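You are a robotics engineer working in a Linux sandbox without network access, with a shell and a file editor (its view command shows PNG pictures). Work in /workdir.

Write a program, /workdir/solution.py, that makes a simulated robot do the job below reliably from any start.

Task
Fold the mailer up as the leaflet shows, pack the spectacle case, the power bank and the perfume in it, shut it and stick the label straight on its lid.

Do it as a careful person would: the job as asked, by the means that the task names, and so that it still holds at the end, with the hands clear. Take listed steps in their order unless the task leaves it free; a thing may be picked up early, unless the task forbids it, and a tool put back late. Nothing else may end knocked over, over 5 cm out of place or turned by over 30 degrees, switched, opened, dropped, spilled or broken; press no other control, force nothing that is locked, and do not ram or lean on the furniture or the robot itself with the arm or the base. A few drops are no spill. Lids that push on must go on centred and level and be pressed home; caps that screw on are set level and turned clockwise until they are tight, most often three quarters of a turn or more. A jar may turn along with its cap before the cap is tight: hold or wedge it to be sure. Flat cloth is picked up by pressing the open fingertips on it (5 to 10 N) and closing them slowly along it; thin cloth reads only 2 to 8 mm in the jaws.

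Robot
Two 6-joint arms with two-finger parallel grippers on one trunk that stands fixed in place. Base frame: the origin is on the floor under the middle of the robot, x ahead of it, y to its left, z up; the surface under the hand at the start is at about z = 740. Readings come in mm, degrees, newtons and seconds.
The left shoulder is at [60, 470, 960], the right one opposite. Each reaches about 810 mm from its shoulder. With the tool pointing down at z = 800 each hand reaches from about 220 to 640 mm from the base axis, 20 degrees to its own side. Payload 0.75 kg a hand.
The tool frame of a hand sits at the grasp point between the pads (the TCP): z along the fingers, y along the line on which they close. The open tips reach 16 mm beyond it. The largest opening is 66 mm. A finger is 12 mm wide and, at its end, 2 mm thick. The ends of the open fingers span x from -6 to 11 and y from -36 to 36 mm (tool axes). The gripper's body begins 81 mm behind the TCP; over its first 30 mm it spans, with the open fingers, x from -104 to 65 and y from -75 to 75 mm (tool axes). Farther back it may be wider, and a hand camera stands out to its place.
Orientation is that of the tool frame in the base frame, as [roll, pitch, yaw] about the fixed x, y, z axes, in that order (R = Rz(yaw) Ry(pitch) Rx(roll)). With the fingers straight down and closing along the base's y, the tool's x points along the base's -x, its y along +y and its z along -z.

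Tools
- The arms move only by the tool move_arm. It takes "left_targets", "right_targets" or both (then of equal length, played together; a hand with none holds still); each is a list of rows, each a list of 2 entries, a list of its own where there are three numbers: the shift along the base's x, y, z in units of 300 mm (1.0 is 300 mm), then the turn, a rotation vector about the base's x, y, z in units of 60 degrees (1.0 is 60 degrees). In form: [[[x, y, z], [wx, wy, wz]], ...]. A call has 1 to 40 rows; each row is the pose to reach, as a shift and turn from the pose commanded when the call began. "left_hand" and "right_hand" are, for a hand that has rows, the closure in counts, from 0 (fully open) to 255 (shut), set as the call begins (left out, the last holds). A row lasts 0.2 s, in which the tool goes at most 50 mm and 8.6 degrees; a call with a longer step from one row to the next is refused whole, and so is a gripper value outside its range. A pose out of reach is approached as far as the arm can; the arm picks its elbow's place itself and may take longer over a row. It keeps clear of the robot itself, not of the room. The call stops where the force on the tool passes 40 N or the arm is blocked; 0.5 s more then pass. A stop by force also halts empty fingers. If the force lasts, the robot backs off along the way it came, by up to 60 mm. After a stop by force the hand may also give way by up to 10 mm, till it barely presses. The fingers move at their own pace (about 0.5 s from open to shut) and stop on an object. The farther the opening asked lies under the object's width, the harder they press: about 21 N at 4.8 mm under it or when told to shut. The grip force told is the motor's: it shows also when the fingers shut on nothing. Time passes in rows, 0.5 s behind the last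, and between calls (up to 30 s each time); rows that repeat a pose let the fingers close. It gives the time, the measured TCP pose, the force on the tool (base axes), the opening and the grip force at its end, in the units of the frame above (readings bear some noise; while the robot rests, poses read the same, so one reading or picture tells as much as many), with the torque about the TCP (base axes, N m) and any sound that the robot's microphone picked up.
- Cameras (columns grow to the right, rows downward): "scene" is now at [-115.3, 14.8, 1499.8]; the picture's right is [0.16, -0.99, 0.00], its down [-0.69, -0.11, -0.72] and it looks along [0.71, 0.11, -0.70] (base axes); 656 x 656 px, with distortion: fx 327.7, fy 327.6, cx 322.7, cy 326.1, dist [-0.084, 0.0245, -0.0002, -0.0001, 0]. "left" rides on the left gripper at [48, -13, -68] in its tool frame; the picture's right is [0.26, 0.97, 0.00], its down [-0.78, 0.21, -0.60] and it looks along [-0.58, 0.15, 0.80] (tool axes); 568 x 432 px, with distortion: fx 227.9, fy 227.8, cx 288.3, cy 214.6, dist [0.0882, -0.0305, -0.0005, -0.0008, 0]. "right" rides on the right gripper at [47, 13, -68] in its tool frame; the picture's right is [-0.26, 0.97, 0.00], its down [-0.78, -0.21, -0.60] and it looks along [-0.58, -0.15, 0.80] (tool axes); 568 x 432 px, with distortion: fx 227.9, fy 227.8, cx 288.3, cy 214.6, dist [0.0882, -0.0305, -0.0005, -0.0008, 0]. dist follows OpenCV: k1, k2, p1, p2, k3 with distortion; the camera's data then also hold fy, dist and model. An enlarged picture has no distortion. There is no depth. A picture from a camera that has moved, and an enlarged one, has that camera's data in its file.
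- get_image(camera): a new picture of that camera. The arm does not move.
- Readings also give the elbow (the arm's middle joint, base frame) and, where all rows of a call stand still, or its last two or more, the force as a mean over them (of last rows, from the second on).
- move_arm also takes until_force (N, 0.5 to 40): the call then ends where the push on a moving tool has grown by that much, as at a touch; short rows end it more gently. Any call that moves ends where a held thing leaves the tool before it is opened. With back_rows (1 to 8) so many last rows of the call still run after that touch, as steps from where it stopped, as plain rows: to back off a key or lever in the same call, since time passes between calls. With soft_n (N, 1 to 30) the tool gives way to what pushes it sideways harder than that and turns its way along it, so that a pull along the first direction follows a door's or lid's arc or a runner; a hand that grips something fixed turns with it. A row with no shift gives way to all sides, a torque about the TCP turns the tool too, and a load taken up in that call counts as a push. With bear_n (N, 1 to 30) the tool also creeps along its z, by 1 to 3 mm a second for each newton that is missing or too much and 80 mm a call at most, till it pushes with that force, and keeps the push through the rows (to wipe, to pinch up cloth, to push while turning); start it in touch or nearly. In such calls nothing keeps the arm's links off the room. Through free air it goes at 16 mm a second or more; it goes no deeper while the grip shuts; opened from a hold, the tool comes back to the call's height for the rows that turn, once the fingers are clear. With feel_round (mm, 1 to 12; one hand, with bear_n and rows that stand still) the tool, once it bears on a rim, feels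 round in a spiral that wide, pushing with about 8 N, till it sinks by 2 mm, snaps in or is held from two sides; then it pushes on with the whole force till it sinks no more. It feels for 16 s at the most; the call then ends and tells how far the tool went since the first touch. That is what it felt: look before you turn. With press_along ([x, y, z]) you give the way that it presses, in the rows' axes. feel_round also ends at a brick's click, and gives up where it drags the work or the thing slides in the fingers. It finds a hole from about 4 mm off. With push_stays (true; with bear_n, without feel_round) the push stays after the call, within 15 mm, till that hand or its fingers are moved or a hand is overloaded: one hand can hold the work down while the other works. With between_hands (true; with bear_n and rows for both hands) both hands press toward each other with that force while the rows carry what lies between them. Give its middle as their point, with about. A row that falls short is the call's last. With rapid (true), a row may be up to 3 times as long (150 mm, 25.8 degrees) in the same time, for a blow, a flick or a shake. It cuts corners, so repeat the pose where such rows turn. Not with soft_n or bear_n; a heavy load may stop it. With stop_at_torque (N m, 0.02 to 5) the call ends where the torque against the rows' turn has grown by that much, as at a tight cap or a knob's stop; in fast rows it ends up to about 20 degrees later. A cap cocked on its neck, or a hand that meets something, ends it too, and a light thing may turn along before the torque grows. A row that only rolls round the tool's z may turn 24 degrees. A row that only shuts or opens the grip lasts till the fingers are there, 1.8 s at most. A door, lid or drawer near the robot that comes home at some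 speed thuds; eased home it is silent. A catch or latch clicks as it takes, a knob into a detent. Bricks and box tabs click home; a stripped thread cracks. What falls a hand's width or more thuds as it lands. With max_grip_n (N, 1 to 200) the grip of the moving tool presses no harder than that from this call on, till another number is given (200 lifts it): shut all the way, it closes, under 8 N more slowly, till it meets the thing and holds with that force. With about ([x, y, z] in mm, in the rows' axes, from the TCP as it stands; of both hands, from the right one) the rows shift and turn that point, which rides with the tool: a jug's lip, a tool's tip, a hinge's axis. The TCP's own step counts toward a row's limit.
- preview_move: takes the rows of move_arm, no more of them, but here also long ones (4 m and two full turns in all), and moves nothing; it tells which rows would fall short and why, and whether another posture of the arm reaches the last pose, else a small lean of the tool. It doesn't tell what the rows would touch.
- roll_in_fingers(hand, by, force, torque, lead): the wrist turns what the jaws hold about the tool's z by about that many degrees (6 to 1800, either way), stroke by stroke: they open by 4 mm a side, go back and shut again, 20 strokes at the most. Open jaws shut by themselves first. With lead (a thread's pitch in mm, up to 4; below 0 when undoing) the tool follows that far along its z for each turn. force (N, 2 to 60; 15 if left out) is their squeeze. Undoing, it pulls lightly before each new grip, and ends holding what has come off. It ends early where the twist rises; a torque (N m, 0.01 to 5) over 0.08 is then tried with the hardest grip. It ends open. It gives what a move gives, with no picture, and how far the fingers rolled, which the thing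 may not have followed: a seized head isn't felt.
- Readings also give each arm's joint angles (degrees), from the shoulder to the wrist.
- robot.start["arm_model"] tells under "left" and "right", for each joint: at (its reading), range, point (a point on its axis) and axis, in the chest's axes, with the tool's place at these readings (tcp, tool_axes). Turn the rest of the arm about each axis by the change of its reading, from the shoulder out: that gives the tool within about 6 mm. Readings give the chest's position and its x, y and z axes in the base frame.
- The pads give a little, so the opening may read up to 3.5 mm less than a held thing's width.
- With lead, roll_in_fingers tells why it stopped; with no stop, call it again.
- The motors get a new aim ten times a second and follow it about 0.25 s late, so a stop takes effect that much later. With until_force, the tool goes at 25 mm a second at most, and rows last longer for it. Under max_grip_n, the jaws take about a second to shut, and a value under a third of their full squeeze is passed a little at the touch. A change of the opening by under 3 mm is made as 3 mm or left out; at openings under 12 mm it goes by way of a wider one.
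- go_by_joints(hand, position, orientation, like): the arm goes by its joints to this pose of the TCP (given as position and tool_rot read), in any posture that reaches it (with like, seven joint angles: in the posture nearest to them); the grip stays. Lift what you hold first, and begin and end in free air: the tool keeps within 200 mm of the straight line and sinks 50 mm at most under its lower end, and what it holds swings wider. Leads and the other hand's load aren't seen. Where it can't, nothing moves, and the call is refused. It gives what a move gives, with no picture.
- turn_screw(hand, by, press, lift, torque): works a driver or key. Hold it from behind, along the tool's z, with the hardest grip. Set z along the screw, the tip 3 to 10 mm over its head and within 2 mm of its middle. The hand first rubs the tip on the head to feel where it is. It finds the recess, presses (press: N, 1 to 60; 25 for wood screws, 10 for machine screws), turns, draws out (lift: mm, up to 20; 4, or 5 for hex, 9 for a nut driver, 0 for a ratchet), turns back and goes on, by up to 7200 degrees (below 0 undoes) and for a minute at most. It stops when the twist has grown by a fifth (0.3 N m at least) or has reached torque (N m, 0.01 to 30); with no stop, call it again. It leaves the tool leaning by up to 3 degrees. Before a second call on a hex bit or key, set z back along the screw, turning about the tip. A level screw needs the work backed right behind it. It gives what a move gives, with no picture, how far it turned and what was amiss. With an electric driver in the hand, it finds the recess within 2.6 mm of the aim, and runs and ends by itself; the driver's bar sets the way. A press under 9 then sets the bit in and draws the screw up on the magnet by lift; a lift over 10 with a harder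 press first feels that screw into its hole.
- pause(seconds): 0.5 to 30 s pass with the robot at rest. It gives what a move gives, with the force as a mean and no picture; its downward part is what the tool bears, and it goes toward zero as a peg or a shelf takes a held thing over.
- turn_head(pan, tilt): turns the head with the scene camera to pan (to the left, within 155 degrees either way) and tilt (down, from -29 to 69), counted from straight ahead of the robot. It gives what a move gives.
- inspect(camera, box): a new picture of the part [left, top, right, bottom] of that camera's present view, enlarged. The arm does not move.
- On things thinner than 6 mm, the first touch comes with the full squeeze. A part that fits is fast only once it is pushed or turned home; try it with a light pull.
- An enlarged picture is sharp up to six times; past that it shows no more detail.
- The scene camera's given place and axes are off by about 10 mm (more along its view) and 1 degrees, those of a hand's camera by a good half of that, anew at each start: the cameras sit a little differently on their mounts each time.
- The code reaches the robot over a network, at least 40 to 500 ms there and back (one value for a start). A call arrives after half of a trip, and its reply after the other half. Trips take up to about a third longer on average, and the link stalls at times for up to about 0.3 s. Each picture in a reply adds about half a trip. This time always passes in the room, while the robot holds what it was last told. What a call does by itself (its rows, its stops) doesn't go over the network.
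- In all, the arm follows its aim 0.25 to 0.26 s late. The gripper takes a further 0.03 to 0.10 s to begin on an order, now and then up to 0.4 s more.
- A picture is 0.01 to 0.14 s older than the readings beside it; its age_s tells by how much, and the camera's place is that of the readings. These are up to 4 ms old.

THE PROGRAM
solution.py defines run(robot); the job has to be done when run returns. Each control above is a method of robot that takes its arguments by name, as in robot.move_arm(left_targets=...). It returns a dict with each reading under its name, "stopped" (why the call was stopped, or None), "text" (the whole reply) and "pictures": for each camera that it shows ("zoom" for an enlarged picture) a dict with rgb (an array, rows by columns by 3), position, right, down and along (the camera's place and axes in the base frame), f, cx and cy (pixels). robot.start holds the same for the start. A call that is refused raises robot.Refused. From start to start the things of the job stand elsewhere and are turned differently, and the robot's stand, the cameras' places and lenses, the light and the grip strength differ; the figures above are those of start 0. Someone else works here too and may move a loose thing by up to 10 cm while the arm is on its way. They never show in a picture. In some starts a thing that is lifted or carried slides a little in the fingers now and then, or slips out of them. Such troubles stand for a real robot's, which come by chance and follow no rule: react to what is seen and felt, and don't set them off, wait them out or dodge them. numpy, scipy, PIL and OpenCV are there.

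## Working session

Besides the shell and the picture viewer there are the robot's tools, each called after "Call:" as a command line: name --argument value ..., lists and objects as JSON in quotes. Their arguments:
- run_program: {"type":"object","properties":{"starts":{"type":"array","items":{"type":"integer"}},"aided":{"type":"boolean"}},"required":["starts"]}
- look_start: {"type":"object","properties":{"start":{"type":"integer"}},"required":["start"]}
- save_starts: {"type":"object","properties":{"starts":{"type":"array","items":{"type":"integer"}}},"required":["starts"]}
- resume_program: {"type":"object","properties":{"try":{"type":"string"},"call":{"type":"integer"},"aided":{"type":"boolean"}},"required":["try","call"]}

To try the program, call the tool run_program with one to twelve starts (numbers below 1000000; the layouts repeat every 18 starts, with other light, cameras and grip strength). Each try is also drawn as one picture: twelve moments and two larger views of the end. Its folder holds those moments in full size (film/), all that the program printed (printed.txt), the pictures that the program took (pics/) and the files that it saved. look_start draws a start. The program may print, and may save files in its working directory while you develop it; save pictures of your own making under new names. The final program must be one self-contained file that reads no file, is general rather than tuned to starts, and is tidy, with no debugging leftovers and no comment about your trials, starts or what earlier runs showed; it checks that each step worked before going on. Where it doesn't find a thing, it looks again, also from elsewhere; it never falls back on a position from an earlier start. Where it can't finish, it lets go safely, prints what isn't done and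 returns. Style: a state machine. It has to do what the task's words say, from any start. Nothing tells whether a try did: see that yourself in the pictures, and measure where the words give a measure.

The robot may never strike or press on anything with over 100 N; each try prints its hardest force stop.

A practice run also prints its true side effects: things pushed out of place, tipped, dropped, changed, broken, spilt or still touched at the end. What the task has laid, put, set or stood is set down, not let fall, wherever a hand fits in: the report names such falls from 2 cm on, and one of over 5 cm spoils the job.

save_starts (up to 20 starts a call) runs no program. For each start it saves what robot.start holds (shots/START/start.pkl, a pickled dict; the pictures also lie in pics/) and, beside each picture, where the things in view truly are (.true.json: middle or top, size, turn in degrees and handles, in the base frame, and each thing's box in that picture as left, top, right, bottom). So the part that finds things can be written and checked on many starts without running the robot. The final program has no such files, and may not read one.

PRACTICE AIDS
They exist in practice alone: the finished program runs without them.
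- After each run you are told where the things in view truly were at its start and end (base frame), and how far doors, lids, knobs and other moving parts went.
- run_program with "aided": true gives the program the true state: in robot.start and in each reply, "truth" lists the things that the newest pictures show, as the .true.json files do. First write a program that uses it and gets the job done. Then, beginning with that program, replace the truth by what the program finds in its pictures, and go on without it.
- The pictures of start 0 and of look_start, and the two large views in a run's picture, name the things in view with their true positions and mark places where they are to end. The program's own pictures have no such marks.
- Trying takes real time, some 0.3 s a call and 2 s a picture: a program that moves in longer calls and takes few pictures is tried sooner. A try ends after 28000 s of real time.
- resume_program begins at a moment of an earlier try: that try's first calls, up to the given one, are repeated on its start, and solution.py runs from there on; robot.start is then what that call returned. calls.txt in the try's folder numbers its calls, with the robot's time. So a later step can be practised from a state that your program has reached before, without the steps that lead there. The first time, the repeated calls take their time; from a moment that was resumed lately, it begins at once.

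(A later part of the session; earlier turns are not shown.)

```bash
cd /workdir/dev; cat fold.py
```

```text
# ---------------------------------------------------------------- folding

def curve(table):
    """The function that joins the points of a table by straight lines."""
    return lambda x: np.interp(x, list(table), list(table.values()))


def arc(start, end, step=8.0):
    return np.linspace(start, end, int(abs(end - start) / step) + 2)


class Crease:
    """A point on a crease, with the way out along the unfolded panel, that panel's inner normal and the crease's length."""

    def __init__(self, origin, out, length, up=UP):
        self.origin, self.out, self.length, self.up = vec(*origin), vec(*out), length, vec(*up)

    def turn(self, angle):
        return rot(np.cross(self.out, self.up) * angle)

    def point(self, angle, radius, behind=0.0):
        """A point of the folded panel, or this far behind its middle plane."""
        return self.origin + self.turn(angle) @ (self.out * radius - self.up * behind)

    def carry(self, angle, point):
        return self.origin + (point - self.origin) @ self.turn(angle).T

    def polar(self, point):
        """The angle and the radius at which a point lies."""
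        out, up = (point - self.origin) @ self.out, (point - self.origin) @ self.up
        return vec(np.degrees(np.arctan2(up, out)), np.hypot(out, up))

    def force(self, angle, radius, inward=0.0):
        """The force that folds the panel on, together with one toward the crease."""
        return self.turn(angle) @ (self.up * self.length * (0.5 + angle / 140) / radius - self.out * inward)

    def fork(self, lean, side=1):
        """Tool axes for an open gripper whose working finger is the outer one; its tip leans toward the crease."""
        return self.turn(-lean) @ axes(-self.up, self.out * side)


def back(y):
    return Crease((59, y, CARD / 2), (1, 0, 0), 190)


def front(y):
    return Crease((-59, y, CARD / 2), (-1, 0, 0), 190)


def flank(x):
    return Crease((x, 98, CARD / 2), (0, 1, 0), 120)


def lid(y=0.0):
    return Crease((60, y, RIM), UP, 173, up=(-1, 0, 0))


EAR_SEATED = 92.0               # the back wall's angle when its ears stand on the base
RIM = 64.4                      # the height of the mailer's walls
INNER = FINGER * [1, -1, 1]     # the tip of the other finger
PAD = vec(0, 0, 6)


class Folder(Setup):
    """Folds the blank up."""

    def __init__(self, robot):
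        super().__init__(robot)
        self.left, self.right = self.hands = [Hand(self, name) for name in HANDS]
        self.holding = dict.fromkeys(HANDS)     # the part of the mailer that each hand has hold of

    def drag(self, goal, force):
        """Slides the mailer toward a place with a hand pressing on each side flap. Once the back wall is up, the stroke
        is kept short, lest a hand that slips run into it."""
        rig, start, flat = self.rig, self.box, self.angles["back"] < 5
        R, spot = leaning(-60, 12), vec(40 if flat else 24, 140, CARD + 2)

        def both(point, force=0.0, **options):
            rig.move({hand.name: [hand.pose(point, R)] for hand in self.hands},
                     push=dict.fromkeys(HANDS, -force * UP), **options)

        rig.move({hand.name: rig.by_joints(hand.name, hand.pose(spot + vec(0, 30, 90), R)) for hand in self.hands},
                 grip=dict.fromkeys(HANDS, SHUT))
        both(spot + UP * 6)
        both(spot, force - 1, step=4)
        stroke = max(np.linalg.norm(goal.at(mirror * spot) - start.at(mirror * spot)) for mirror in MIRROR.values())
        by = vec(*(goal.origin - start.origin)[:2], goal.angle - start.angle) * (1 if flat else min(1, 95 / stroke))
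        paths = {name: [] for name in HANDS}
        for share in np.linspace(0.25, 1, 4):
            self.box = start.changed(by * [share, min(1, 2 * share), share])
            for hand in self.hands:
                paths[hand.name].append(hand.pose(spot, R))
        rig.move(paths, step=10, push={name: force * (0.7 * unit(paths[name][-1][0] - self.arms[name].aim[0]) - UP)
                                       for name in HANDS})
        both(spot, 4)
        say('   dragged', *[hand.where() for hand in self.hands])
        rig.move({hand.name: [hand.pose(hand.where() + vec(-4, 0, 10), R)] for hand in self.hands}, step=6)
        both(spot + vec(-5, 50, 100))

    def clear(self, *hands):
        """Takes hands out of the scene camera's way."""
        def aside(s):
            return pose_at(vec(self.box.origin[0] - 20, s * 300, 900), leaning(-90 * s, 20, -90 * s))

        self.rig.move({hand.name: self.rig.by_joints(hand.name, aside(SIDE[hand.name])) for hand in hands or self.hands})

    def pry(self, hand, crease, radius, pinch, height, slant=0.0, side=1):
        """Raises a flat panel to a height by pressing a fingertip against its edge, whose normal is turned by slant."""
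        normal, finger = Rz(slant) @ crease.out, FINGER * [1, side, 1]

        def stop(t, out=1.0, up=0.0):
            point = crease.point(t, radius) + crease.turn(t) @ normal * out
            return point + UP * (level - CARD / 2 + up), Rz(slant) @ crease.fork(15 - 0.2 * t, side)

        def outside():
            point = hand.where(finger) + UP * (CARD / 2 - level)
            t = crease.polar(point)[0]
            return (point - crease.point(t, radius)) @ crease.turn(t) @ normal

        level = 0.5
        log = []  # dev
        hand.travel(stop(0, 7, 70), stop(0, 7, 8), offset=finger, grip=OPEN)
        hand.settle(finger)
        hand.go(stop(0, 7), offset=finger, push=-4 * UP, step=4)
        level, edge = hand.where(finger)[2], outside()
        log.append((level, edge))  # dev
        for force in (4, 7, 10, 13):
            hand.go(stop(0, 0), offset=finger, push=-force * normal - (3 + force / 6) * UP, step=3, braced=0.75)
            edge, before = outside(), edge
            log.append((hand.where(finger)[2], edge))  # dev
            if force > 4 and edge < 3.5 and before - edge < 0.8:
                break
        level, reached = min(level, hand.where(finger)[2]), 0.0
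        for lift in (0, 2, 5, 10, *range(14, height + 30, 4)):
            t = np.degrees(np.arcsin(min(lift, reached + 10) / radius))
            lifting = (crease.force(t, radius) + UP * (1.5 + 0.5 * max(0, lift - reached - 10))) * min(1, lift / 6)
            hand.go(stop(t, edge), offset=finger, step=9, braced=0.85, push=lifting - crease.turn(t) @ normal * pinch)
            log.append((hand.where(finger)[2], outside()))  # dev
            if outside() < edge - 10:
                break
            reached = hand.where(finger)[2] - level
            if reached > height:
                break
        say('   pry', ' '.join(f'{z:.1f}/{o:.1f}' for z, o in log))
        self.mark('pried', hand, finger)
        hand.go(stop(t, 3), stop(t * 0.6, 14), offset=finger, step=12, braced=0.7)

    def sweep(self, hand, crease, start, end, radius, tool, inward, run_up):
        """Slips a fingertip under a panel that has been pried up, or behind one that stands beyond the starting angle,
        and folds the panel on. The fingertip's radius and the tool's axes go by the angle."""
        finger, level = INNER, 0.0

        def stop(t, out=0.0, up=0.0):
            point = crease.point(t, radius(t) + out, min(3, t / 5))
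            return (*point[:2], max(point[2], level) + up), tool(t)

        if start:
            hand.travel(stop(start, 0, 70), stop(start), offset=finger, grip=OPEN)
        else:
            hand.travel(stop(0, run_up, 20), stop(0, run_up, 6), offset=finger, grip=OPEN)
            hand.go(stop(0, run_up, -1), offset=finger, push=-4 * UP, step=4)
            level = hand.where(finger)[2] + 2.4
            hand.go(stop(0, run_up), offset=finger)
            hand.settle(finger)
            say('   level', level - 2.4, hand.where(finger))
            level += 0.8
            hand.go(stop(0), offset=finger, step=8, push=UP)
        self.mark('under', hand, finger)
        hand.go(*map(stop, arc(start, end)), offset=finger, step=radius(end) / 7, rest=1, braced=0.7,
                push=[crease.force(t, radius(t), np.interp(t, (25, 50), (inward, 0))) for t in arc(start, end)])
        self.mark('swept', hand, finger)
        return stop

    # The back wall

    def lift_lid(self):
        self.right.hold(100, 55, leaning(-70, 40, 165), force=20)
        self.pry(self.left, Crease((122, 110, CARD / 2), (1, 0, 0), 173), 100.6, 10, 40, 20, side=-1)
        self.right.let_go(40)
        self.mark('lid', self.left, INNER)

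    def raise_back_wall(self):
        hand, crease = self.left, back(102)
        turn, pitch, lean = curve({15: 20, 50: 0}), curve({35: 40, 110: 10}), curve({5: 8, 45: 37})
        self.right.hold(-30, -5, leaning(-82, 40, 165), force=16)
        stop = self.sweep(hand, crease, 0, 120, curve({0: 146, 32: 133, 75: 103}),
                          lambda t: Rz(turn(t)) @ Ry(pitch(t)) @ leaning(-90, lean(t), 180), 0, 24)
        hand.go(*map(stop, arc(120, 40, 14)[1:]), offset=INNER, step=30, braced=0.7)
        self.rig.shift(hand.name, self.box.way(15, 70, 5))
        self.right.let_go()

    # The front wall

    def wall_grip(self):
        """The stop at which a hand pinches the upright front wall."""
        return front(43).point(90, 22), leaning(-90, 24, 180)

    def hold_base(self):
        if self.holding["right"] != "base":
            self.right.hold(40, 50, leaning(-96, 31, -135), force=20)
            self.holding["right"] = "base"

    def lift_front_wall(self):
        self.hold_base()
        self.pry(self.left, front(-25), 62.5, 12, 35, side=-1)

    def raise_front_wall(self):
        hand, crease = self.left, front(22)
        R = crease.turn(-20) @ leaning(-90, 15)
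        self.hold_base()
        stop = self.sweep(hand, crease, 25 if self.angles["front"] > 50 else 0, 140,
                          curve({0: 57, 30: 52, 64: 48, 140: 48, 170: 52}), lambda t: R, 4, 12)
        for t, force in ((152, 12), (160, 17), (163, 20), (165, 23), (166, 26)):
            hand.go(stop(t), offset=INNER, step=5, push=-force * UP, rest=1)
            self.mark('pressed', hand, INNER)
            say('     right', self.right.arm.force)
            if np.linalg.norm(hand.arm.force) > (27 if t > 160 else 33):
                break
        hand.go(*map(stop, arc(160, 75, 16)), offset=INNER, step=14, braced=0.7)
        hand.rise(130)
        self.right.let_go(130)
        self.holding["right"] = None

    def take_front_wall(self, hand):
        """Pinches the front wall and presses it down; if the other hand had it, that one lets go."""
        point, R = self.wall_grip()
        if self.holding[hand.name] != "front":
            hand.travel((point - R[:, 2] * 70, R), (point, R), grip=30)
            hand.settle()
            self.rig.grip(hand.name, SHUT)
            self.holding[hand.name] = "front"
        hand.go((point, R), push=-14 * UP)
        for other in self.hands:
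            if other is not hand and self.holding[other.name] == "front":
                self.leave_front_wall(other)

    def leave_front_wall(self, hand):
        point, R = self.wall_grip()
        hand.go((point, R))
        hand.go((point, R), grip=48, rest=2)
        hand.go((point + vec(0, 10, 60), R), (point + vec(0, 40, 130), R))
        self.holding[hand.name] = None

    # The ears

    def fold_front_ear(self, hand, gap):
        """Leads the ear round with the inner finger and squeezes it against the wall."""
        crease, R = Crease((-59, 95, 30), (0, 1, 0), 57, up=(1, 0, 0)), leaning(-90, 24)
        start = crease.point(-65, 42)
        hand.travel((start + UP * 70, R), (start, R), offset=FINGER, grip=OPEN)
        hand.go(*[(crease.point(t, 37), R) for t in arc(-60, 140, 16)], offset=FINGER, step=12)
        self.mark('led', hand, FINGER)
        hand.go(((-55, 64, 30), R), grip=gap, rest=2 if gap > 12 else 5, step=8)
        self.mark('squeezed', hand)
        hand.go(*[(crease.point(t, 37), R) for t in arc(140, 60, 20)], (crease.point(60, 37) + UP * 70, R), offset=FINGER,
                grip=OPEN, step=16)
        hand.go(((-20, 180, 120), R))

    def fold_back_ear(self, hand, rest):
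        """Sweeps the ear up and over with the outer finger, following the wall as it gives."""
        wall, radius = curve({0: rest, 40: rest + 5, 90: rest, 170: rest - 8}), curve({0: 47, 40: 42, 90: 36, 170: 38})

        def crease(t):
            return Crease(back(95).point(wall(t), 26), (0, 1, 0), 57, up=back(0).turn(wall(t)) @ UP)

        def stop(t, by=(0, 0, 0)):
            return crease(t).point(t, radius(t), 4) + by, Ry(-14) @ flank(0).fork(curve({0: 25, 90: 10, 170: 18})(t))

        low = 6 - stop(0)[0][2]
        hand.travel(stop(0, (0, 20, 80)), stop(0, (0, 15, low)), offset=FINGER, grip=OPEN)
        hand.settle(FINGER)
        hand.go(stop(0, (0, 0, low)), offset=FINGER, step=10)
        self.mark('under', hand, FINGER)
        hand.go(*map(stop, arc(0, 162, 12)), offset=FINGER, step=7, rest=1,
                push=[crease(t).force(t, 40) for t in arc(0, 162, 12)])
        self.mark('over', hand, FINGER)
        hand.go(*map(stop, arc(162, 70, 20)), stop(70, (0, 10, 70)), offset=FINGER, step=16)
        hand.go(stop(70, (-20, 100, 70)), offset=FINGER)

    # The side walls

    def carry(self, hand, stop, goal, force=14.0):
        """Slides the mailer to a place by the hand that pinches it."""
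        hand.go(stop, push=-2 * UP)
        self.box = goal
        hand.go(stop, step=18, turn=5, push=-2 * UP)
        hand.go(stop, push=-force * UP)

    def raise_side(self, hand, holder, held, tilted, pitch, meanwhile=lambda: None):
        """While the holder tilts the mailer, gets the outer finger under the side flap; then curls the flap up and over,
        and pins the mailer down by it for a while."""
        def stop(y, z, lean=34):
            return (-10, y, z), Ry(-np.interp(y, (120, 200), (pitch, 0))) @ flank(0).fork(lean)

        holder.go(tilted, step=12)
        hand.travel(stop(243, 70, 28), stop(240, 4), offset=FINGER, grip=OPEN)
        hand.settle(FINGER)
        hand.go(stop(222, 4), stop(214, 11), offset=FINGER, step=7)
        self.mark('under', hand, FINGER)
        holder.go(held, step=10, turn=4)
        holder.go(held, push=-14 * UP)
        self.mark('down', hand, FINGER)
        way = [(200, 36), (182, 64), (152, 90), (118, 102), (85, 99), (66, 86), (58, 66)]
        push = [(0, -1.5, 1), (0, -1.5, 1), (0, -1.5, 0), (0, -2, 0), (0, -2, -1), (0, -1.5, -2), (0, 0, -3)]
        hand.go(*[stop(*point) for point in way], offset=FINGER, step=11, push=push, braced=0.7)
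        self.mark('curled', hand, FINGER)
        meanwhile()
        hand.go(*[stop(*point) for point in way[-2:1:-1]], stop(165, 150), offset=FINGER, step=22)

    def ear_grip(self, wall, turn=0.0):
        """The stop at which a hand pinches a back ear that is turned outward by so many degrees."""
        return (back(98 + 0.63 * turn).point(wall, 18, -36),
                Rz(-turn) @ Ry(-np.interp(wall, (30, 92), (-18, 32))) @ flank(0).fork(0, -1))

    def take_back_ear(self, hand):
        if self.holding[hand.name] != "ear":
            point, R = self.ear_grip(self.angles["back"])
            hand.travel((point - R[:, 2] * 90, R), (point, R), offset=PAD, grip=30)
            hand.settle(PAD)
            self.rig.grip(hand.name, SHUT)
            self.holding[hand.name] = "ear"
            self.mark('took ear', hand, PAD)

    def draw_back_wall(self, hand, end, turn=0.0):
        """Draws the back wall to an angle by its ear."""
        start, self.angles["back"] = self.angles["back"], end
        forward, down = curve({0: 1, 15: 2, 50: 0}), curve({35: 3, 55: 8, 84: 9, 92: 16})
        hand.go(*[self.ear_grip(t, turn) for t in arc(start, end)], offset=PAD, step=6, rest=1,
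                push=[(-forward(t - start), 0, -down(t)) for t in arc(start, end)])
        self.mark('drawn', hand, PAD)

    def seat_back_ear(self, hand):
        """Draws the back wall up till its ear stands on the base. On the way the front ear has to slip between the
        fingers; where it blocks them, they go back and aim beside it."""
        for turn in (0, 10, 16, 5, -5):
            if turn:
                self.draw_back_wall(hand, 58, turn)
            self.draw_back_wall(hand, EAR_SEATED, turn)
            if hand.where(PAD)[2] < self.ear_grip(EAR_SEATED)[0][2] + 3.5:
                return
        raise Trouble("the back wall does not come up")

    def ease_back_wall(self, hand):
        """Sets the seated back wall just short of upright: any farther, the inner wall catches on it."""
        (p, R), hinge, turn = hand.arm.pose(), self.box.at(back(0).origin), rot(self.box.way(0, 5, 0))
        self.rig.go(hand.name, (hinge + turn @ (p - hinge), turn @ R), turn=2, rest=1, push=-8 * UP)
        self.angles["back"] = EAR_SEATED - 5
        self.mark('eased', hand, PAD)

    def leave_back_ear(self, hand):
        point, R = self.ear_grip(self.angles["back"])
        self.rig.go(hand.name, hand.arm.aim, grip=24, rest=2)
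        hand.go((point - R[:, 2] * 70, R), (point - R[:, 2] * 90 + vec(0, 50, 30), R), offset=PAD)
        self.holding[hand.name] = None

    def straighten_lid(self, hand):
        """Bends the lid back from the upright wall: while it leans forward, its wings trap the side flaps. The finger
        pushes high up and as near to the ear that is held as it reaches, since the mailer swings round that ear."""
        def stop(t, y):
            return lid(y).point(t, 153, -CARD / 2), leaning(-45, 35)

        near = max((-25, 0, 25, 50), key=lambda y: min(hand.arm.room(*hand.pose(*stop(-19, y))), 10))
        hand.travel(stop(28, 165), stop(24, near), grip=SHUT)
        hand.go(*[stop(t, near) for t in arc(14, -19)], step=16, rest=1, push=(0.6, 0, 0), braced=0.7)
        self.mark('lid back', hand)
        hand.go(stop(0, near), stop(20, near), step=25, braced=0.7)
        hand.go(stop(28, 165))
        self.angles["lid"] = -4.0

    def roll_grip(self, lean=0):
        return (-6, 94.5, 25), Ry(-21) @ flank(0).fork(lean)

    def roll_side(self, hand):
        """Rolls the inner wall over with the far finger while the near one backs the outer wall, and squeezes."""
        def stop(y, z, lean):
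            return (-8.5, y, z), Ry(-22) @ flank(0).fork(lean)

        hand.travel(stop(172, 150, 36), stop(170, 92, 36), offset=INNER, grip=OPEN)
        hand.go(stop(135, 97, 38), stop(112, 101, 40), offset=INNER, step=11, push=(0, -1.5, 0), braced=0.7)
        self.mark('r112', hand, INNER)
        self.expect({"back": (80, 97)}, "lid", f"{hand.name} outer")
        for y, z, push in ((80, 97, (0, -2, -1)), (62, 84, (0, -1.5, -2)), (84, 72, (0, -1, -4)), (62, 80, (0, -1.5, -2))):
            hand.go(stop(y, z, 42), offset=INNER, step=11, push=push, braced=0.7)
            self.mark(f'r{z}', hand, INNER)
        for near, far in (((100, 43), (54, 64)), ((100, 35), (58, 45)), ((100, 28), (69, 30)), ((100, 22), (82, 21))):
            across = vec(*near) - far
            hand.go(stop(*(vec(*near) + far) / 2, np.degrees(np.arctan2(-across[1], across[0]))),
                    grip=np.linalg.norm(across), step=10, push=-3 * UP, braced=0.7)
            self.mark('roll', hand)
        hand.go(self.roll_grip(), grip=SHUT, rest=3)
        self.mark('squeezed', hand)

    def take_roll(self, hand):
        if self.holding[hand.name] != "roll":
            point, R = self.roll_grip()
            hand.travel((point - R[:, 2] * 80 + vec(0, 50, 10), R), (point - R[:, 2] * 65, R), (point, R), grip=36)
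            hand.settle()
            self.rig.grip(hand.name, SHUT)
            hand.go((point, R), push=-8 * UP)
            self.holding[hand.name] = "roll"

    def leave_roll(self, hand):
        point, R = self.roll_grip()
        hand.go((point, R))
        hand.go((point, R), grip=30, rest=1)
        hand.go((point - R[:, 2] * 65, R), (point - R[:, 2] * 80 + vec(0, 50, 10), R))
        self.holding[hand.name] = None

    def latch(self, hand, heard):
        """Rocks the pinched roll till its tabs click. Leaning out lifts them over the base; where they hang too high
        already, the jaws lean out loosely and take a new grip. Leaning in then sinks the tabs into their slots."""
        for lean in (9, 12, 12):
            if hand.arm.gap < 9.2:
                hand.go(self.roll_grip(), grip=20, rest=1)
                hand.go(self.roll_grip(lean), turn=3)
            for angle, down in ((lean, 0), (0, 4), (-9, 12), (0, 8)):
                hand.go(self.roll_grip(angle), grip=SHUT, rest=2, turn=3, push=-down * UP)
                self.mark(f'lean{angle}', hand)
                if self.rig.clicks >= heard + 2:
                    hand.go(self.roll_grip(), turn=3, push=-8 * UP)
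                    self.holding[hand.name] = "roll"
                    return
        raise Trouble(f"the {hand.name} wall's tabs do not click")
```

```bash
cd /workdir; sed -n 58,68p runs/108_start130/calls.txt | cut -c1-400; cat dev/core.py
```

```text
58 110.2 s inspect
59 111.2 s move_arm
60 112.3 s pause
61 116.6 s move_arm
62 117.8 s move_arm
63 119.0 s move_arm
64 119.0 s inspect
65 121.1 s pause
66 122.1 s move_arm
67 123.5 s move_arm
68 125.0 s move_arm
"""Folds the mailer, packs it, shuts it and labels it."""
import re
from collections import Counter, namedtuple
from contextlib import suppress
from functools import partial
from itertools import product, takewhile

import cv2
import numpy as np
from scipy.ndimage import map_coordinates
from scipy.optimize import least_squares
from scipy.spatial.transform import Rotation

HANDS = ("left", "right")
SIDE = {"left": 1, "right": -1}
OTHER = {"left": "right", "right": "left"}
TABLE = 740.0
UP = np.array([0.0, 0.0, 1.0])
DOWN = np.diag([-1.0, 1.0, -1.0])
OPEN, SHUT = 66.0, 0.0
TRIES = 4


class Trouble(Exception):
    """A step did not work. It may name the state in which to go on."""

    def __init__(self, complaint, fallback=None):
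        super().__init__(complaint)
        self.fallback = fallback


class Halt(Trouble):
    """A move was stopped or fell short."""


def require(condition, complaint, fallback=None):
    if not condition:
        raise Trouble(complaint, fallback)


# ---------------------------------------------------------------- geometry

def vec(*values):
    return np.array(values, float)


def unit(v):
    v = np.asarray(v, float)
    return v / np.linalg.norm(v)


def rot(v):
    """Rotation matrix of a rotation vector in degrees."""
    return cv2.Rodrigues(np.radians(np.asarray(v, float)))[0]


def rotvec(R):
    return np.degrees(Rotation.from_matrix(R).as_rotvec())


def Rx(a):
    c, s = np.cos(np.radians(a)), np.sin(np.radians(a))
    return np.array([[1, 0, 0], [0, c, -s], [0, s, c]])


def Ry(a):
    c, s = np.cos(np.radians(a)), np.sin(np.radians(a))
    return np.array([[c, 0, s], [0, 1, 0], [-s, 0, c]])


def Rz(a):
    c, s = np.cos(np.radians(a)), np.sin(np.radians(a))
    return np.array([[c, -s, 0], [s, c, 0], [0, 0, 1]])


def wrap(a, period=360.0):
    return (a + period / 2) % period - period / 2


def leaning(heading, lean, roll=0.0):
    """Tool axes with the fingers leaning from straight down toward a heading; at roll 0 the jaws are level."""
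    return Rz(heading) @ Ry(-lean) @ DOWN @ Rz(roll)


def axes(along, closing):
    """Tool axes from the way that the fingers point and the way of the tool's y."""
    z = unit(along)
    y = unit(closing - z * (closing @ z))
    return np.column_stack([np.cross(y, z), y, z])


# ---------------------------------------------------------------- arms

UPPER_ARM, FOREARM, HAND_LENGTH = vec(59.55, 0, 300), 300.0, 199.75
JOINT_RANGE = np.array([[-175, 175], [-104, 70], [2, 178], [-175, 175], [-105, 126], [-175, 175]], float)
JOINT_LAG = vec(0.1, 0.7, 0.4, 0.2, 0.2, 0.22)       # degrees by which a moving joint trails its command
JOINT_GIVE = vec(0.8, 0.215, 0.27, 0.5, 0.27, 1.0)   # degrees by which it gives for each N m
TIP = vec(0, 0, 16)
Row = namedtuple("Row", "aim q way push command")


def shoulder(hand):
    return vec(60, 470 * SIDE[hand], 960)


def links(hand, q):
    """Elbow, wrist, TCP and tool axes of the ideal arm."""
    s = -SIDE[hand]
    upper = Rz(s * q[0]) @ Ry(q[1])
    fore = upper @ Ry(q[2])
    tool = fore @ Rz(s * q[3]) @ Ry(q[4]) @ Rz(s * q[5])
    elbow = shoulder(hand) + upper @ UPPER_ARM
    wrist = elbow + fore[:, 2] * FOREARM
    return elbow, wrist, wrist + tool[:, 2] * HAND_LENGTH, tool


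def solve_joints(hand, p, R, like=None):
    """Joint angles of the ideal arm for a TCP pose, or None where it is too far."""
    s = -SIDE[hand]
    w = p - R[:, 2] * HAND_LENGTH - shoulder(hand)
    out, far, upper = np.hypot(w[0], w[1]), np.linalg.norm(w), np.linalg.norm(UPPER_ARM)
    if not 60 < far < upper + FOREARM:
        return None
    lift = np.arctan2(out, w[2]) - np.arccos((upper ** 2 + far ** 2 - FOREARM ** 2) / (2 * upper * far))
    fore = np.degrees(np.arctan2(out - upper * np.sin(lift), w[2] - upper * np.cos(lift)))
    turn = np.degrees(np.arctan2(w[1], w[0]))
    pitch = np.degrees(lift - np.arctan2(UPPER_ARM[0], UPPER_ARM[2]))
    M = (Rz(turn) @ Ry(fore)).T @ R
    a, b, c = np.degrees([np.arctan2(M[1, 2], M[0, 2]), np.arccos(np.clip(M[2, 2], -1, 1)),
                          np.arctan2(M[2, 1], -M[2, 0])])
    both = [wrap(vec(s * turn, pitch, fore - pitch, s * (a + flip), b * (1 - flip / 90), s * (c + flip)))
            for flip in (0, 180)]
    return both[0] if like is None else min(both, key=lambda q: np.abs(q - like).sum())


def joint_margin(q):
    return min((q - JOINT_RANGE[:, 0]).min(), (JOINT_RANGE[:, 1] - q).min())


def joint_loads(hand, q, push):
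    """Torques (N m) about the joints from the arm's weight, and those that make the fingertips exert a force."""
    elbow, wrist, p, R = links(hand, q)
    s, root = -SIDE[hand], shoulder(hand)
    base = Rz(s * q[0])
    axis = np.array([s * UP, base[:, 1], base[:, 1], s * unit(wrist - elbow),
                     (base @ Ry(q[1] + q[2]) @ Rz(s * q[3]))[:, 1], s * R[:, 2]])
    origin = np.array([root, root, elbow, wrist, wrist, wrist])
    masses = ((0.8, root + 0.7 * (elbow - root), 2), (0.75, elbow + 0.55 * (wrist - elbow), 3),
              (0.75, wrist + R @ vec(-8, 0, 95), 6))
    weight = sum(-9.81e-3 * kg * np.cross(axis, at - origin)[:, 2] * (np.arange(6) < joints) for kg, at, joints in masses)
    return weight, np.cross(axis, p + R @ TIP - origin) @ push / 1000


class Arm:
    """One arm's readings, its commanded pose and the errors that lie between its readings and the truth."""

    def __init__(self, hand):
        self.hand = hand
        self.errors = np.zeros(17)      # joint zeros (6), shoulder shift (3) and tilt (2), camera shift (3) and turn (3)
        self.way = np.zeros(6)          # the way that each joint went last, -1 to 1
        self.sag = vec(0, 0.17, 0.17, 0.7, 0.6, 0)      # degrees by which a joint sinks for each N m of weight
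        self.trim = np.zeros(3)
        self.push = np.zeros(3)         # the force that the fingertips are told to exert
        self.opening = OPEN
        self.read = self.q = self.force = self.gap = self.commanded = self.aim = self.aim_q = None

    def take(self, reply):
        R = Rotation.from_euler("xyz", reply[self.hand + "_tool_rot"], degrees=True).as_matrix()
        self.read = np.array(reply[self.hand + "_position"], float), R
        told = np.delete(np.array(reply[self.hand + "_joint angles"], float), 2)
        exact = solve_joints(self.hand, *self.read, like=told)
        self.q = exact if exact is not None and np.abs(exact - told).max() < 0.4 else told
        self.force = np.array(reply[self.hand + "_force"], float)
        self.gap = reply[self.hand + "_finger_gap"]

    def pose(self, q=None, errors=None):
        """The true TCP pose at these readings."""
        e = self.errors if errors is None else errors
        p, R = links(self.hand, (self.q if q is None else q) + e[:6])[2:]
        tilt, root = rot([e[9], e[10], 0]), shoulder(self.hand)
        return root + e[6:9] + tilt @ (p - root), tilt @ R

    def point(self, offset=TIP):
        p, R = self.pose()
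        return p + R @ offset

    def readings_for(self, p, R, like=None):
        """The joint readings at which the TCP truly has this pose, or None."""
        e, root = self.errors, shoulder(self.hand)
        tilt = rot([e[9], e[10], 0])
        q = solve_joints(self.hand, root + tilt.T @ (p - e[6:9] - root), tilt.T @ R, like)
        return None if q is None else q - e[:6]

    def command_for(self, q, way, push):
        """The pose to command so that the joints come to these readings."""
        weight, load = joint_loads(self.hand, q, push)
        return links(self.hand, q + way * JOINT_LAG - weight * self.sag + load * JOINT_GIVE)[2:]

    def row(self):
        return Row(self.aim, self.aim_q, self.way, self.push, self.commanded)

    def row_after(self, last, aim, push):
        q = self.readings_for(aim[0] + self.trim, aim[1], last.q)
        require(q is not None and np.abs(q - last.q).max() <= 60 and joint_margin(q) >= 2,
                f"the {self.hand} hand does not reach")
        strain = joint_loads(self.hand, q, push - last.push)[1] * JOINT_GIVE
        way = np.clip(last.way + (q - last.q + strain) / 0.25, -1, 1)
        return Row(aim, q, way, push, self.command_for(q, way, push))

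    def start_over(self):
        """Aims at where the tool is, as the robot does after a stop."""
        self.commanded, self.aim, self.aim_q = self.read, self.pose(), self.q
        self.way, self.trim, self.push = np.zeros(6), np.zeros(3), np.zeros(3)

    def learn_sag(self):
        """After a move through free air, learns from where the shoulder and the elbow came to rest."""
        weight = joint_loads(self.hand, self.q, np.zeros(3))[0]
        for joint in (1, 2):
            if abs(self.way[joint]) == 1 and weight[joint] > 2:
                self.sag[joint] += 0.3 * np.clip((self.q - self.aim_q)[joint] / weight[joint], -0.2, 0.2)

    def room(self, p, R):
        """How many degrees the joints keep from their ends and from a straight wrist or elbow."""
        q = self.readings_for(p, R)
        return -99.0 if q is None else min(joint_margin(q), q[4] - 8, q[2] - 18, 168 - q[2])


def span(a, b, step, turn):
    """How many steps of these sizes lie between two poses."""
    return max(np.linalg.norm(b[0] - a[0]) / step, np.linalg.norm(rotvec(b[1] @ a[1].T)) / turn)


def between(a, b, t, pivot=np.zeros(3)):
    """A pose between two, with a point of the tool on a straight line."""
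    return pose_at((a[0] + a[1] @ pivot) * (1 - t) + (b[0] + b[1] @ pivot) * t, rot(rotvec(b[1] @ a[1].T) * t) @ a[1], pivot)


def pose_at(point, R, offset=TIP):
    """The TCP pose that puts a point of the tool at a place."""
    return np.asarray(point, float) - R @ offset, R


def raised(pose, height):
    return vec(*pose[0][:2], max(pose[0][2], height)), pose[1]


class Rig:
    """The robot, moved in true poses."""

    def __init__(self, robot):
        self.robot = robot
        self.arms = {hand: Arm(hand) for hand in HANDS}
        self.scene_error = np.zeros(6)
        self.scene = None
        self.clicks = 0
        self.reply = self.take(robot.start)

    def take(self, reply):
        for arm in self.arms.values():
            arm.take(reply)
        self.clicks += sum(line.count("click") for line in reply["text"].splitlines() if line.startswith("heard"))
        self.reply = reply
        return reply

    def jump(self, hand, pose):
        """Goes to a pose through free air by the joints, after which the commanded pose is known."""
        arm = self.arms[hand]
        q = arm.readings_for(*pose)
        p, R = arm.command_for(q, np.zeros(6), np.zeros(3))
        angles = Rotation.from_matrix(R).as_euler("xyz", degrees=True)
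        self.take(self.robot.go_by_joints(hand=hand, position=p.tolist(), orientation=angles.tolist(),
                                          like=np.insert(q, 2, 0).tolist()))
        arm.commanded, arm.aim, arm.aim_q = (p, R), pose, q
        arm.trim, arm.push, arm.way = np.zeros(3), np.zeros(3), np.zeros(6)

    @staticmethod
    def cut(last, row):
        """A row as so many that none is too long for the robot."""
        parts = int(max(span(last[hand].command, row[hand].command, 48, 8.3) for hand in row)) + 1
        return [{hand: row[hand]._replace(command=between(last[hand].command, row[hand].command, n / parts)) for hand in row}
                for n in range(1, parts + 1)]

    def rows_for(self, paths, pushes, step, turn, pivot):
        """Cuts the paths into rows; a row gives for each hand the aim, its readings, way and push, and the command."""
        rows = [{hand: self.arms[hand].row() for hand in paths}]
        for k in range(max(len(path) for path in paths.values())):
            start = rows[-1]
            goals = {hand: path[min(k, len(path) - 1)] for hand, path in paths.items()}
            push = {hand: pushes[hand][min(k, len(pushes[hand]) - 1)] for hand in paths}
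            count = int(np.ceil(max(max(span(start[hand].aim, goal, step, turn), 1,
                                        np.linalg.norm(push[hand] - start[hand].push) / 3)
                                    for hand, goal in goals.items())))
            for t in np.arange(1, count + 1) / count:
                last = rows[-1]
                rows += self.cut(last, {hand: self.arms[hand].row_after(last[hand], between(start[hand].aim, goal, t, pivot),
                                                                        start[hand].push * (1 - t) + push[hand] * t)
                                        for hand, goal in goals.items()})
        return rows[1:]

    def move(self, paths, step=40.0, turn=7.0, rest=0, grip=None, push=None, pivot=TIP, **options):
        """Moves hands along lists of true poses; push gives the force that a hand is to exert, or one for each pose."""
        pushes = {hand: np.atleast_2d((push or {}).get(hand, np.zeros(3))) for hand in paths}
        rows = self.rows_for(paths, pushes, step, turn, pivot)
        for hand, gap in (grip or {}).items():
            self.arms[hand].opening = gap
        self.play(rows + rows[-1:] * rest, **options)

    def play(self, rows, carrying=False, **options):
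        """Sends rows to the robot. Card that springs out of the fingers ends a call; unless a thing is being carried,
        the rows then go on."""
        while rows:
            count = sum(1 for _ in takewhile(lambda row: all(span(self.arms[hand].commanded, row[hand].command, 1e4, 160) < 1
                                                             for hand in row), rows[:40]))
            call, done, rows = dict(options), rows[:count], rows[count:]
            for hand in done[0]:
                p0, R0 = self.arms[hand].commanded
                call[hand + "_targets"] = [[((p - p0) / 300).tolist(), (rotvec(R @ R0.T) / 60).tolist()]
                                           for p, R in (row[hand].command for row in done)]
                call[hand + "_hand"] = round(255 * (1 - self.arms[hand].opening / OPEN))
            reply = self.take(self.robot.move_arm(**call))
            for hand, row in done[-1].items():
                arm = self.arms[hand]
                arm.aim, arm.aim_q, arm.way, arm.push, arm.commanded = row
            stop = reply["stopped"] or ("a hand fell short of its way" if "out of reach" in reply["text"] else None)
            if stop and "left the tool" in stop and not carrying:
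                rows = self.resumed(done[min(count, int(re.search(r"\d+", stop)[0])) - 1:] + rows)
            elif stop:
                for arm in self.arms.values():
                    arm.start_over()
                raise Halt(stop)

    def resumed(self, rows):
        """The rows that lead both hands from where a stop left them back to these rows."""
        rows = [{hand: row.get(hand, arm.row()) for hand, arm in self.arms.items()} for row in rows]
        for arm in self.arms.values():
            arm.commanded = arm.read
        return self.cut({hand: arm.row() for hand, arm in self.arms.items()}, rows[0]) + rows

    def by_joints(self, hand, pose, start=None):
        """Poses on the way to a pose on which all joints turn evenly."""
        arm = self.arms[hand]
        first, last = arm.aim_q if start is None else arm.readings_for(*start), arm.readings_for(*pose)
        require(first is not None and last is not None, f"the {hand} hand does not reach")
        count = int(np.abs(last - first).max() / 12) + 1
        return [arm.pose(first + (last - first) * t) for t in np.arange(1, count + 1) / count]

    def over(self, hand, pose, height):
        """Poses on the way by the joints to a pose or above it, all at this height or higher."""
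        return [raised(stop, height) for stop in self.by_joints(hand, raised(pose, height))]

    def go(self, hand, *poses, **options):
        for name in ("grip", "push"):
            if name in options:
                options[name] = {hand: options[name]}
        self.move({hand: list(poses)}, **options)

    def shift(self, hand, by, **options):
        p, R = self.arms[hand].aim
        self.go(hand, (p + by, R), **options)

    def grip(self, hand, opening, rest=2, **options):
        self.go(hand, self.arms[hand].aim, grip=opening, rest=rest, **options)

    def miss(self, hand, offset=TIP):
        """By how much a point of the tool falls short of its aim."""
        arm = self.arms[hand]
        return arm.aim[0] + arm.aim[1] @ offset - arm.point(offset)

    def settle(self, hand, offset=TIP, within=0.8, tries=3):
        """Trims the command in free air till the point is at its aim."""
        arm = self.arms[hand]
        for _ in range(tries):
            miss = self.miss(hand, offset)
            if np.linalg.norm(miss) < within:
                break
            arm.trim = np.clip(arm.trim + 0.6 * miss, -6, 6)
            self.go(hand, arm.aim, rest=1)

    def look(self, camera, at=None, half=None):
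        """A picture of a camera; with a point and a half width, an enlarged one of what lies round that point."""
        if at is None:
            view = View(self.robot.get_image(camera=camera)["pictures"][camera])
        else:
            middle = self.scene.project(at)
            size = half * self.scene.focal[0] / ((at - self.scene.pose[0]) @ self.scene.pose[1][:, 2])
            box = np.clip(np.r_[middle - size, middle + size], 0, self.scene.rgb.shape[0]).astype(int)
            view = View(self.robot.inspect(camera=camera, box=box.tolist())["pictures"]["zoom"])
        if camera == "scene":
            view.pose = moved(view.told, self.scene_error)
            if at is None:
                self.scene = view
        else:
            arm = self.arms[camera]
            p, R = arm.read
            view.hand, view.q, view.gap = camera, arm.q, arm.gap
            view.mount = R.T @ (view.told[0] - p), R.T @ view.told[1]
            view.pose = hand_camera(arm, view.q, view.mount)
        return view
```

```bash
cd /workdir/dev; cat job.py; cat hand.py
```

```text
# ---------------------------------------------------------------- the state machine

# Where the mailer is to stand for each stage (x, y, turn), and the zones round it (x from, x to, y from, y to, in its
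# axes) that its flaps and the hands then need.
FLAPS, WALLS = (-56, 56, -228, 228), (-62, 70, -105, 105)
STANDS = {"back wall": ((315, 0, 20), (FLAPS, (59, 295, -140, 140))),
          "front wall": ((414, 10, -2), (FLAPS, (-110, 80, -240, 0))),
          "left side": ((390, -5, -16), (FLAPS, (-30, 60, 0, 275))),
          "right flap": ((390, 125, 16), (WALLS, (-20, 70, -344, 0))),
          "right roll": ((390, 75, 16), (WALLS, (-90, 20, -285, 0))),
          "packing": ((364, 55, 0), (WALLS,))}

# What a state does; and after trouble: the creases to look at, the part that a hand keeps hold of lest the mailer tip
# over, and the state in which to go on, if another.
State = namedtuple("State", "action creases held fallback", defaults=[None, None, None])


class Job(Labeller):
    """Each state does one step and checks it. After trouble the hands withdraw and the step is tried anew."""

    def __init__(self, robot):
        super().__init__(robot)
        self.stands, self.puts, self.step = {}, {}, "find the mailer"

    def do_plan(self):
        """Chooses places for the mailer that keep clear of the goods and the label's feeder."""
        edge = np.array([(a, b, 0) for t in np.linspace(-0.5, 0.5, 15) for s in (-0.5, 0.5) for a, b in ((t, s), (s, t))])
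        things = np.vstack([self.seek_good(good).at(edge * good.size) for good in GOODS]
                           + [self.seek_label().at(edge * [120, 118, 0] + [51, 0, 0])])
        self.park(*HANDS)

        def clearance(place, zones):
            x, y, _ = place.local(things).T
            return min(np.max([x0 - x, x - x1, y0 - y, y - y1], 0).min() for x0, x1, y0, y1 in zones)

        for stage, (usual, zones) in STANDS.items():
            places = [Place(*usual).changed((0, y, 0)) for y in sorted(range(-40, 61, 5), key=abs)]
            self.stands[stage] = max(places, key=lambda place: min(15, clearance(place, zones)))
            say('   stand', stage, self.stands[stage].origin, clearance(self.stands[stage], zones))

    def bring_blank(self, stage, *creases):
        """Drags the blank till it lies near its place."""
        for force in (10, 10, 12, 12):
            if self.box.near(self.stands[stage], 14, 4):
                return
            self.drag(self.stands[stage], force)
            self.see(*creases)
        require(self.box.near(self.stands[stage], 30, 8), "the mailer does not slide")

    def bring_box(self, hand, grip, stage, force, *creases):
        """Slides the mailer to its place by the hand that pinches it."""
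        self.carry(hand, grip, self.stands[stage], force)
        self.see(*creases)
        require(self.box.near(self.stands[stage], 25, 7), "the mailer does not slide")

    def do_lid_edge(self):
        for _ in range(5):
            self.bring_blank("back wall", "lid")
            if self.angles["lid"] + self.angles["back"] >= 2.5:
                return
            self.lift_lid()
            self.see("lid")
        require(self.angles["lid"] >= 2.5, "the lid has fallen back flat")

    def do_back_wall(self):
        self.raise_back_wall()
        self.clear()
        self.expect({"back": (26, 70)})

    def do_front_edge(self):
        self.bring_blank("front wall", "back")
        require(self.angles["back"] > 30, "the back wall has sunk", "lift the lid")
        for _ in range(4):
            if self.angles["front"] >= 9:
                return
            self.lift_front_wall()
            self.see("front", "back")
        require(self.angles["front"] >= 6, "the front wall has fallen back flat")

    def do_front_wall(self):
        for _ in range(2):
            self.raise_front_wall()
            self.clear()
            self.angles.update({f"{side} front ear": -41.0 for side in HANDS})
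            self.expect({"front": (77, 104)}, "back", "left front ear", "right front ear")
            if self.angles["front"] >= 86:
                return

    def do_front_ear(self, side):
        hand, holder = self.pair(side)
        self.take_front_wall(holder)
        for gap in (15, 11, 7):
            self.fold_front_ear(hand, gap)
            self.expect({f"{side} front ear": (66, 108)}, "back")
            if self.angles[f"{side} front ear"] >= 86:
                return

    def do_back_ear(self, side):
        hand, holder = self.pair(side)
        self.take_front_wall(holder)
        self.fold_back_ear(hand, self.angles["back"])
        self.expect({f"{side} back ear": (68, 108)}, "back")

    def do_left_flap(self):
        holder, hinge, (point, R) = self.right, Crease((59, 45, 0), (-1, 0, 0), 0), self.wall_grip()

        def change_hold():
            self.leave_front_wall(holder)
            self.angles.update({"left outer": 90.0, "left top": 80.0})
            self.see("back")
            self.take_back_ear(holder)

        self.take_front_wall(holder)
        self.bring_box(holder, (point, R), "left side", 14, "back")
        self.raise_side(self.left, holder, (point, R), (hinge.carry(16, point), hinge.turn(16) @ R), 8, change_hold)
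        self.expect({"left outer": (30, 70), "left top": (24, 70)})

    def do_left_roll(self):
        holder, heard = self.right, self.rig.clicks
        self.take_back_ear(holder)
        self.seat_back_ear(holder)
        self.straighten_lid(self.left)
        self.ease_back_wall(holder)
        self.roll_side(self.left)
        self.latch(self.left, heard)
        self.leave_back_ear(holder)
        self.leave_roll(self.left)
        self.rolled("left")

    def do_right_flap(self):
        holder, hinge, (point, R) = self.left, Crease((0, 99.4, 0), (0, -1, 0), 0), self.roll_grip()
        self.clear()
        self.expect({"left outer": (80, 100)}, "back", "lid")
        self.take_roll(holder)
        self.bring_box(holder, (point, R), "right flap", 10, "back", "lid")
        self.raise_side(self.right, holder, (point, R), (hinge.carry(7, vec(*point)), self.roll_grip(10)[1]), 19)
        self.expect({"right outer": (30, 70), "right top": (24, 70)})

    def do_right_roll(self):
        heard = self.rig.clicks
        self.take_roll(self.left)
        self.bring_box(self.left, self.roll_grip(), "right roll", 14, "right outer", "right top")
        self.roll_side(self.right)
        self.latch(self.right, heard)
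        self.leave_roll(self.right)
        self.rolled("right")

    def rolled(self, side):
        self.angles.update({"front": 90.0, "back": 90.0, f"{side} front ear": 90.0, f"{side} back ear": 90.0,
                            f"{side} outer": 90.0, f"{side} top": 85.0, f"{side} inner": 95.0})

    def do_place(self):
        for _ in range(3):
            self.take_roll(self.left)
            self.carry(self.left, self.roll_grip(), self.stands["packing"], 4)
            self.leave_roll(self.left)
            self.clear()
            self.expect({"left outer": (80, 100), "right outer": (80, 100)}, "lid")
            if self.box.near(self.stands["packing"], 10, 3):
                break
        self.park(*HANDS)

    def do_pack(self, good):
        """Packs one of the goods, unless it has come to lie in the mailer at an earlier try."""
        if good.name not in self.puts or self.see_packed(good) is None:
            self.puts[good.name] = self.take_good(good)
            self.put_good(good, self.puts[good.name])
        for _ in range(2):
            aside = self.see_packed(good)
            say('   aside', aside)
            require(aside is not None, f"the {good.name} is not in the mailer")
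            if abs(aside) + good.size[0] / 2 < 78 or good is not GOODS[-1]:
                return
            self.shift_packed(good, self.puts[good.name], aside)

    def do_wing(self, side):
        hand, holder = self.pair(side)
        self.fold_wing(hand, holder, self.angles["lid"])
        self.clear()
        self.expect({f"{side} wing": (78, 108)}, "lid")

    def do_tuck(self):
        if not self.tuck_is_in():
            self.hold_rim(self.right)
            self.crease_tuck(self.left, self.angles["lid"], min(self.angles["tuck"], TUCK_SET))
            self.expect({"tuck": (24, 80)}, "lid")

    def do_shut(self):
        if self.tuck_is_in():
            self.left.travel((lid(-24).point(45, 96), ON_LID), offset=FINGER, grip=OPEN)
        else:
            self.hold_rim(self.right)
            self.steer_tuck(self.left, self.right, self.angles["lid"], np.clip(self.angles["tuck"], 40, TUCK_SET))
        self.press_lid(self.left)
        self.right.let_go(130)
        self.holding["right"] = None
        self.clear()
        self.check_shut()

    def do_peel(self):
        """Peels the label off, unless the feeder is empty because the hand has it already."""
        self.park(*HANDS)
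        try:
            place = self.seek_label()
        except Trouble:
            if "right" in self.taken:
                return
            raise
        self.taken.pop("right", None)
        self.peel_label(place)

    def do_lay(self):
        self.lay_label(self.aim_label())

    def do_press(self):
        self.press_label()
        self.park(*HANDS)
        self.check_label()

    def pair(self, side):
        """The hand on a side and the other one."""
        return self.hands[::SIDE[side]]

    def withdraw(self, keep=(), held=None):
        """Lets go of everything, but for what the hands to keep are carrying and a part that is to stay held, and takes
        the hands off the mailer."""
        self.rig.take(self.robot.pause(seconds=1.5))
        if self.arms["left"].gap < 12:
            self.taken.pop("left", None)
        hands = [hand for hand in self.hands if not held or self.holding[hand.name] != held]
        for hand in hands:
            (p, R), name = hand.arm.pose(), hand.name
            hand.arm.trim = np.zeros(3)
            self.rig.go(name, (p, R))
            if name in self.taken:
                hand.rise(150, step=12)
                if name not in keep:
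                    self.put_back(name)
            elif p[2] < TABLE + 150:
                self.rig.grip(name, min(OPEN, hand.arm.gap + 20), max_grip_n=200)
                self.rig.go(name, (p - R[:, 2] * 30 + UP * 20, R), step=12)
                hand.rise(150, step=20)
            self.holding[name] = None
            self.rig.jump(name, hand.arm.aim)
        if self.box:
            self.clear(*[hand for hand in hands if hand.name not in self.taken])

    def recover(self, state):
        self.withdraw(["right"], state.held)
        if state.creases is not None:
            self.see(*state.creases)

    def states(self):
        """The states by name, in their order."""
        ears = (("front", self.do_front_ear), ("back", self.do_back_ear))
        return {
            "find the mailer": State(self.survey),
            "calibrate": State(self.calibrate, fallback="find the mailer"),
            "find the other things": State(self.do_plan),
            "lift the lid": State(self.do_lid_edge, ["lid"]),
            "raise the back wall": State(self.do_back_wall, ["back", "lid"], fallback="lift the lid"),
            "lift the front wall": State(self.do_front_edge, ["front", "back"]),
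            "raise the front wall": State(self.do_front_wall, ["front", "back"], fallback="lift the front wall"),
            **{f"fold the {side} {end} ear": State(partial(action, side), ["back", f"{side} {end} ear"], "front")
               for side in HANDS[::-1] for end, action in ears},
            "raise the left flap": State(self.do_left_flap, ["back", "left outer", "left top"], "front"),
            "roll the left wall": State(self.do_left_roll, ["back", "left outer", "left top", "left inner"], "ear"),
            "raise the right flap": State(self.do_right_flap, ["right outer", "right top"]),
            "roll the right wall": State(self.do_right_roll, ["right outer", "right top", "right inner"]),
            "place the mailer": State(self.do_place, ["lid"]),
            **{f"pack the {good.name}": State(partial(self.do_pack, good), ["lid"]) for good in GOODS},
            **{f"fold the {side} wing": State(partial(self.do_wing, side), ["lid", f"{side} wing"]) for side in HANDS},
            "fold the tuck": State(self.do_tuck, ["lid", "tuck"]),
            "shut the lid": State(self.do_shut, ["lid", "tuck"], fallback="fold the tuck"),
            "peel the label": State(self.do_peel, []),
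            "lay the label": State(self.do_lay, fallback="peel the label"),
            "press the label on": State(self.do_press),
        }

    def run(self):
        states, troubles, after_recovery = self.states(), Counter(), None
        order = [*states, "done"]
        while self.step != "done":
            state, rest = states[self.step], order[order.index(self.step):]
            try:
                if after_recovery:
                    self.recover(state)
                    self.step, after_recovery = after_recovery, None
                else:
                    self.enter(self.step)
                    state.action()
                    self.step = rest[1]
            except (Trouble, self.robot.Refused) as trouble:
                print(f"Could not {self.step}: {trouble}.")
                say(f"TROUBLE {self.step}: {trouble}")
                self.mark('trouble', self.left)
                troubles[self.step] += 1
                after_recovery = getattr(trouble, "fallback", None) or state.fallback or self.step
                if troubles[self.step] >= TRIES:
                    with suppress(Trouble, self.robot.Refused):
                        self.withdraw()
                    print("Stopped. Not done: " + ", ".join(rest[:-1]) + ".")
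                    return
        print("The mailer is folded, packed, shut and labelled.")


# ---------------------------------------------------------------- a hand at the mailer

FINGER = vec(0, 34, 16)     # the tip of the open gripper's working finger


class Hand:
    """A hand at work on the mailer. It is told everything in the mailer's axes, as if it were the left hand."""

    def __init__(self, job, name):
        self.job, self.name, self.rig, self.arm = job, name, job.rig, job.rig.arms[name]
        self.mirror = MIRROR[name]

    def pose(self, point, R, offset=TIP):
        m, box = self.mirror, self.job.box
        return pose_at(box.at(m * point), box.R @ (m[:, None] * R * m), m * offset)

    def where(self, offset=TIP):
        return self.mirror * self.job.box.local(self.arm.point(self.mirror * offset))

    def miss(self):
        return self.mirror * (self.rig.miss(self.name) @ self.job.box.R)

    def go(self, *stops, offset=TIP, push=(0, 0, 0), braced=0.0, grip=None, **options):
        """Leads a point of the tool through stops, each a place and the tool's axes. With braced, the other hand
        pushes back with that share of the level push."""
        paths = {self.name: [self.pose(*stop, offset) for stop in stops]}
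        pushes = {self.name: self.job.box.way(self.mirror * np.atleast_2d(push))}
        if braced:
            other = self.rig.arms[OTHER[self.name]]
            paths[other.hand] = [other.aim]
            pushes[other.hand] = pushes[self.name] * vec(-braced, -braced, 0) + UP * other.push[2]
        self.rig.move(paths, pivot=self.mirror * offset, push=pushes, grip=None if grip is None else {self.name: grip},
                      **options)

    def travel(self, *stops, offset=TIP, **options):
        """Goes by the joints to the first stop and straight on through the others."""
        poses = [self.pose(*stop, offset) for stop in stops]
        self.rig.go(self.name, *self.rig.by_joints(self.name, poses[0]), *poses[1:], **options)

    def settle(self, offset=TIP):
        self.rig.settle(self.name, self.mirror * offset)

    def rise(self, height, **options):
        self.arm.trim = np.zeros(3)
        self.rig.shift(self.name, UP * max(0.0, TABLE + height - self.arm.aim[0][2]), **options)

    def hold(self, x, y, R, z=CARD + 1, force=12.0, grip=SHUT):
        """Presses the fingertips on the card, and eases off where it lies higher than was thought."""
        self.travel(((x, y, z + 80), R), ((x, y, z + 7), R), grip=grip)
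        self.go(((x, y, z), R), step=4)
        self.go(((x, y, z), R), push=(0, 0, -force))
        say('   hold', self.name, force, self.where(), self.arm.force)
        if self.arm.force[2] > force + 6 and self.where()[2] > z + 1:
            self.go(((x, y, self.where()[2] - 1), R), push=(0, 0, -force))
            say('   eased', self.where(), self.arm.force)

    def let_go(self, height=90.0):
        self.rig.shift(self.name, UP * 6, step=6)
        self.rise(height)
```

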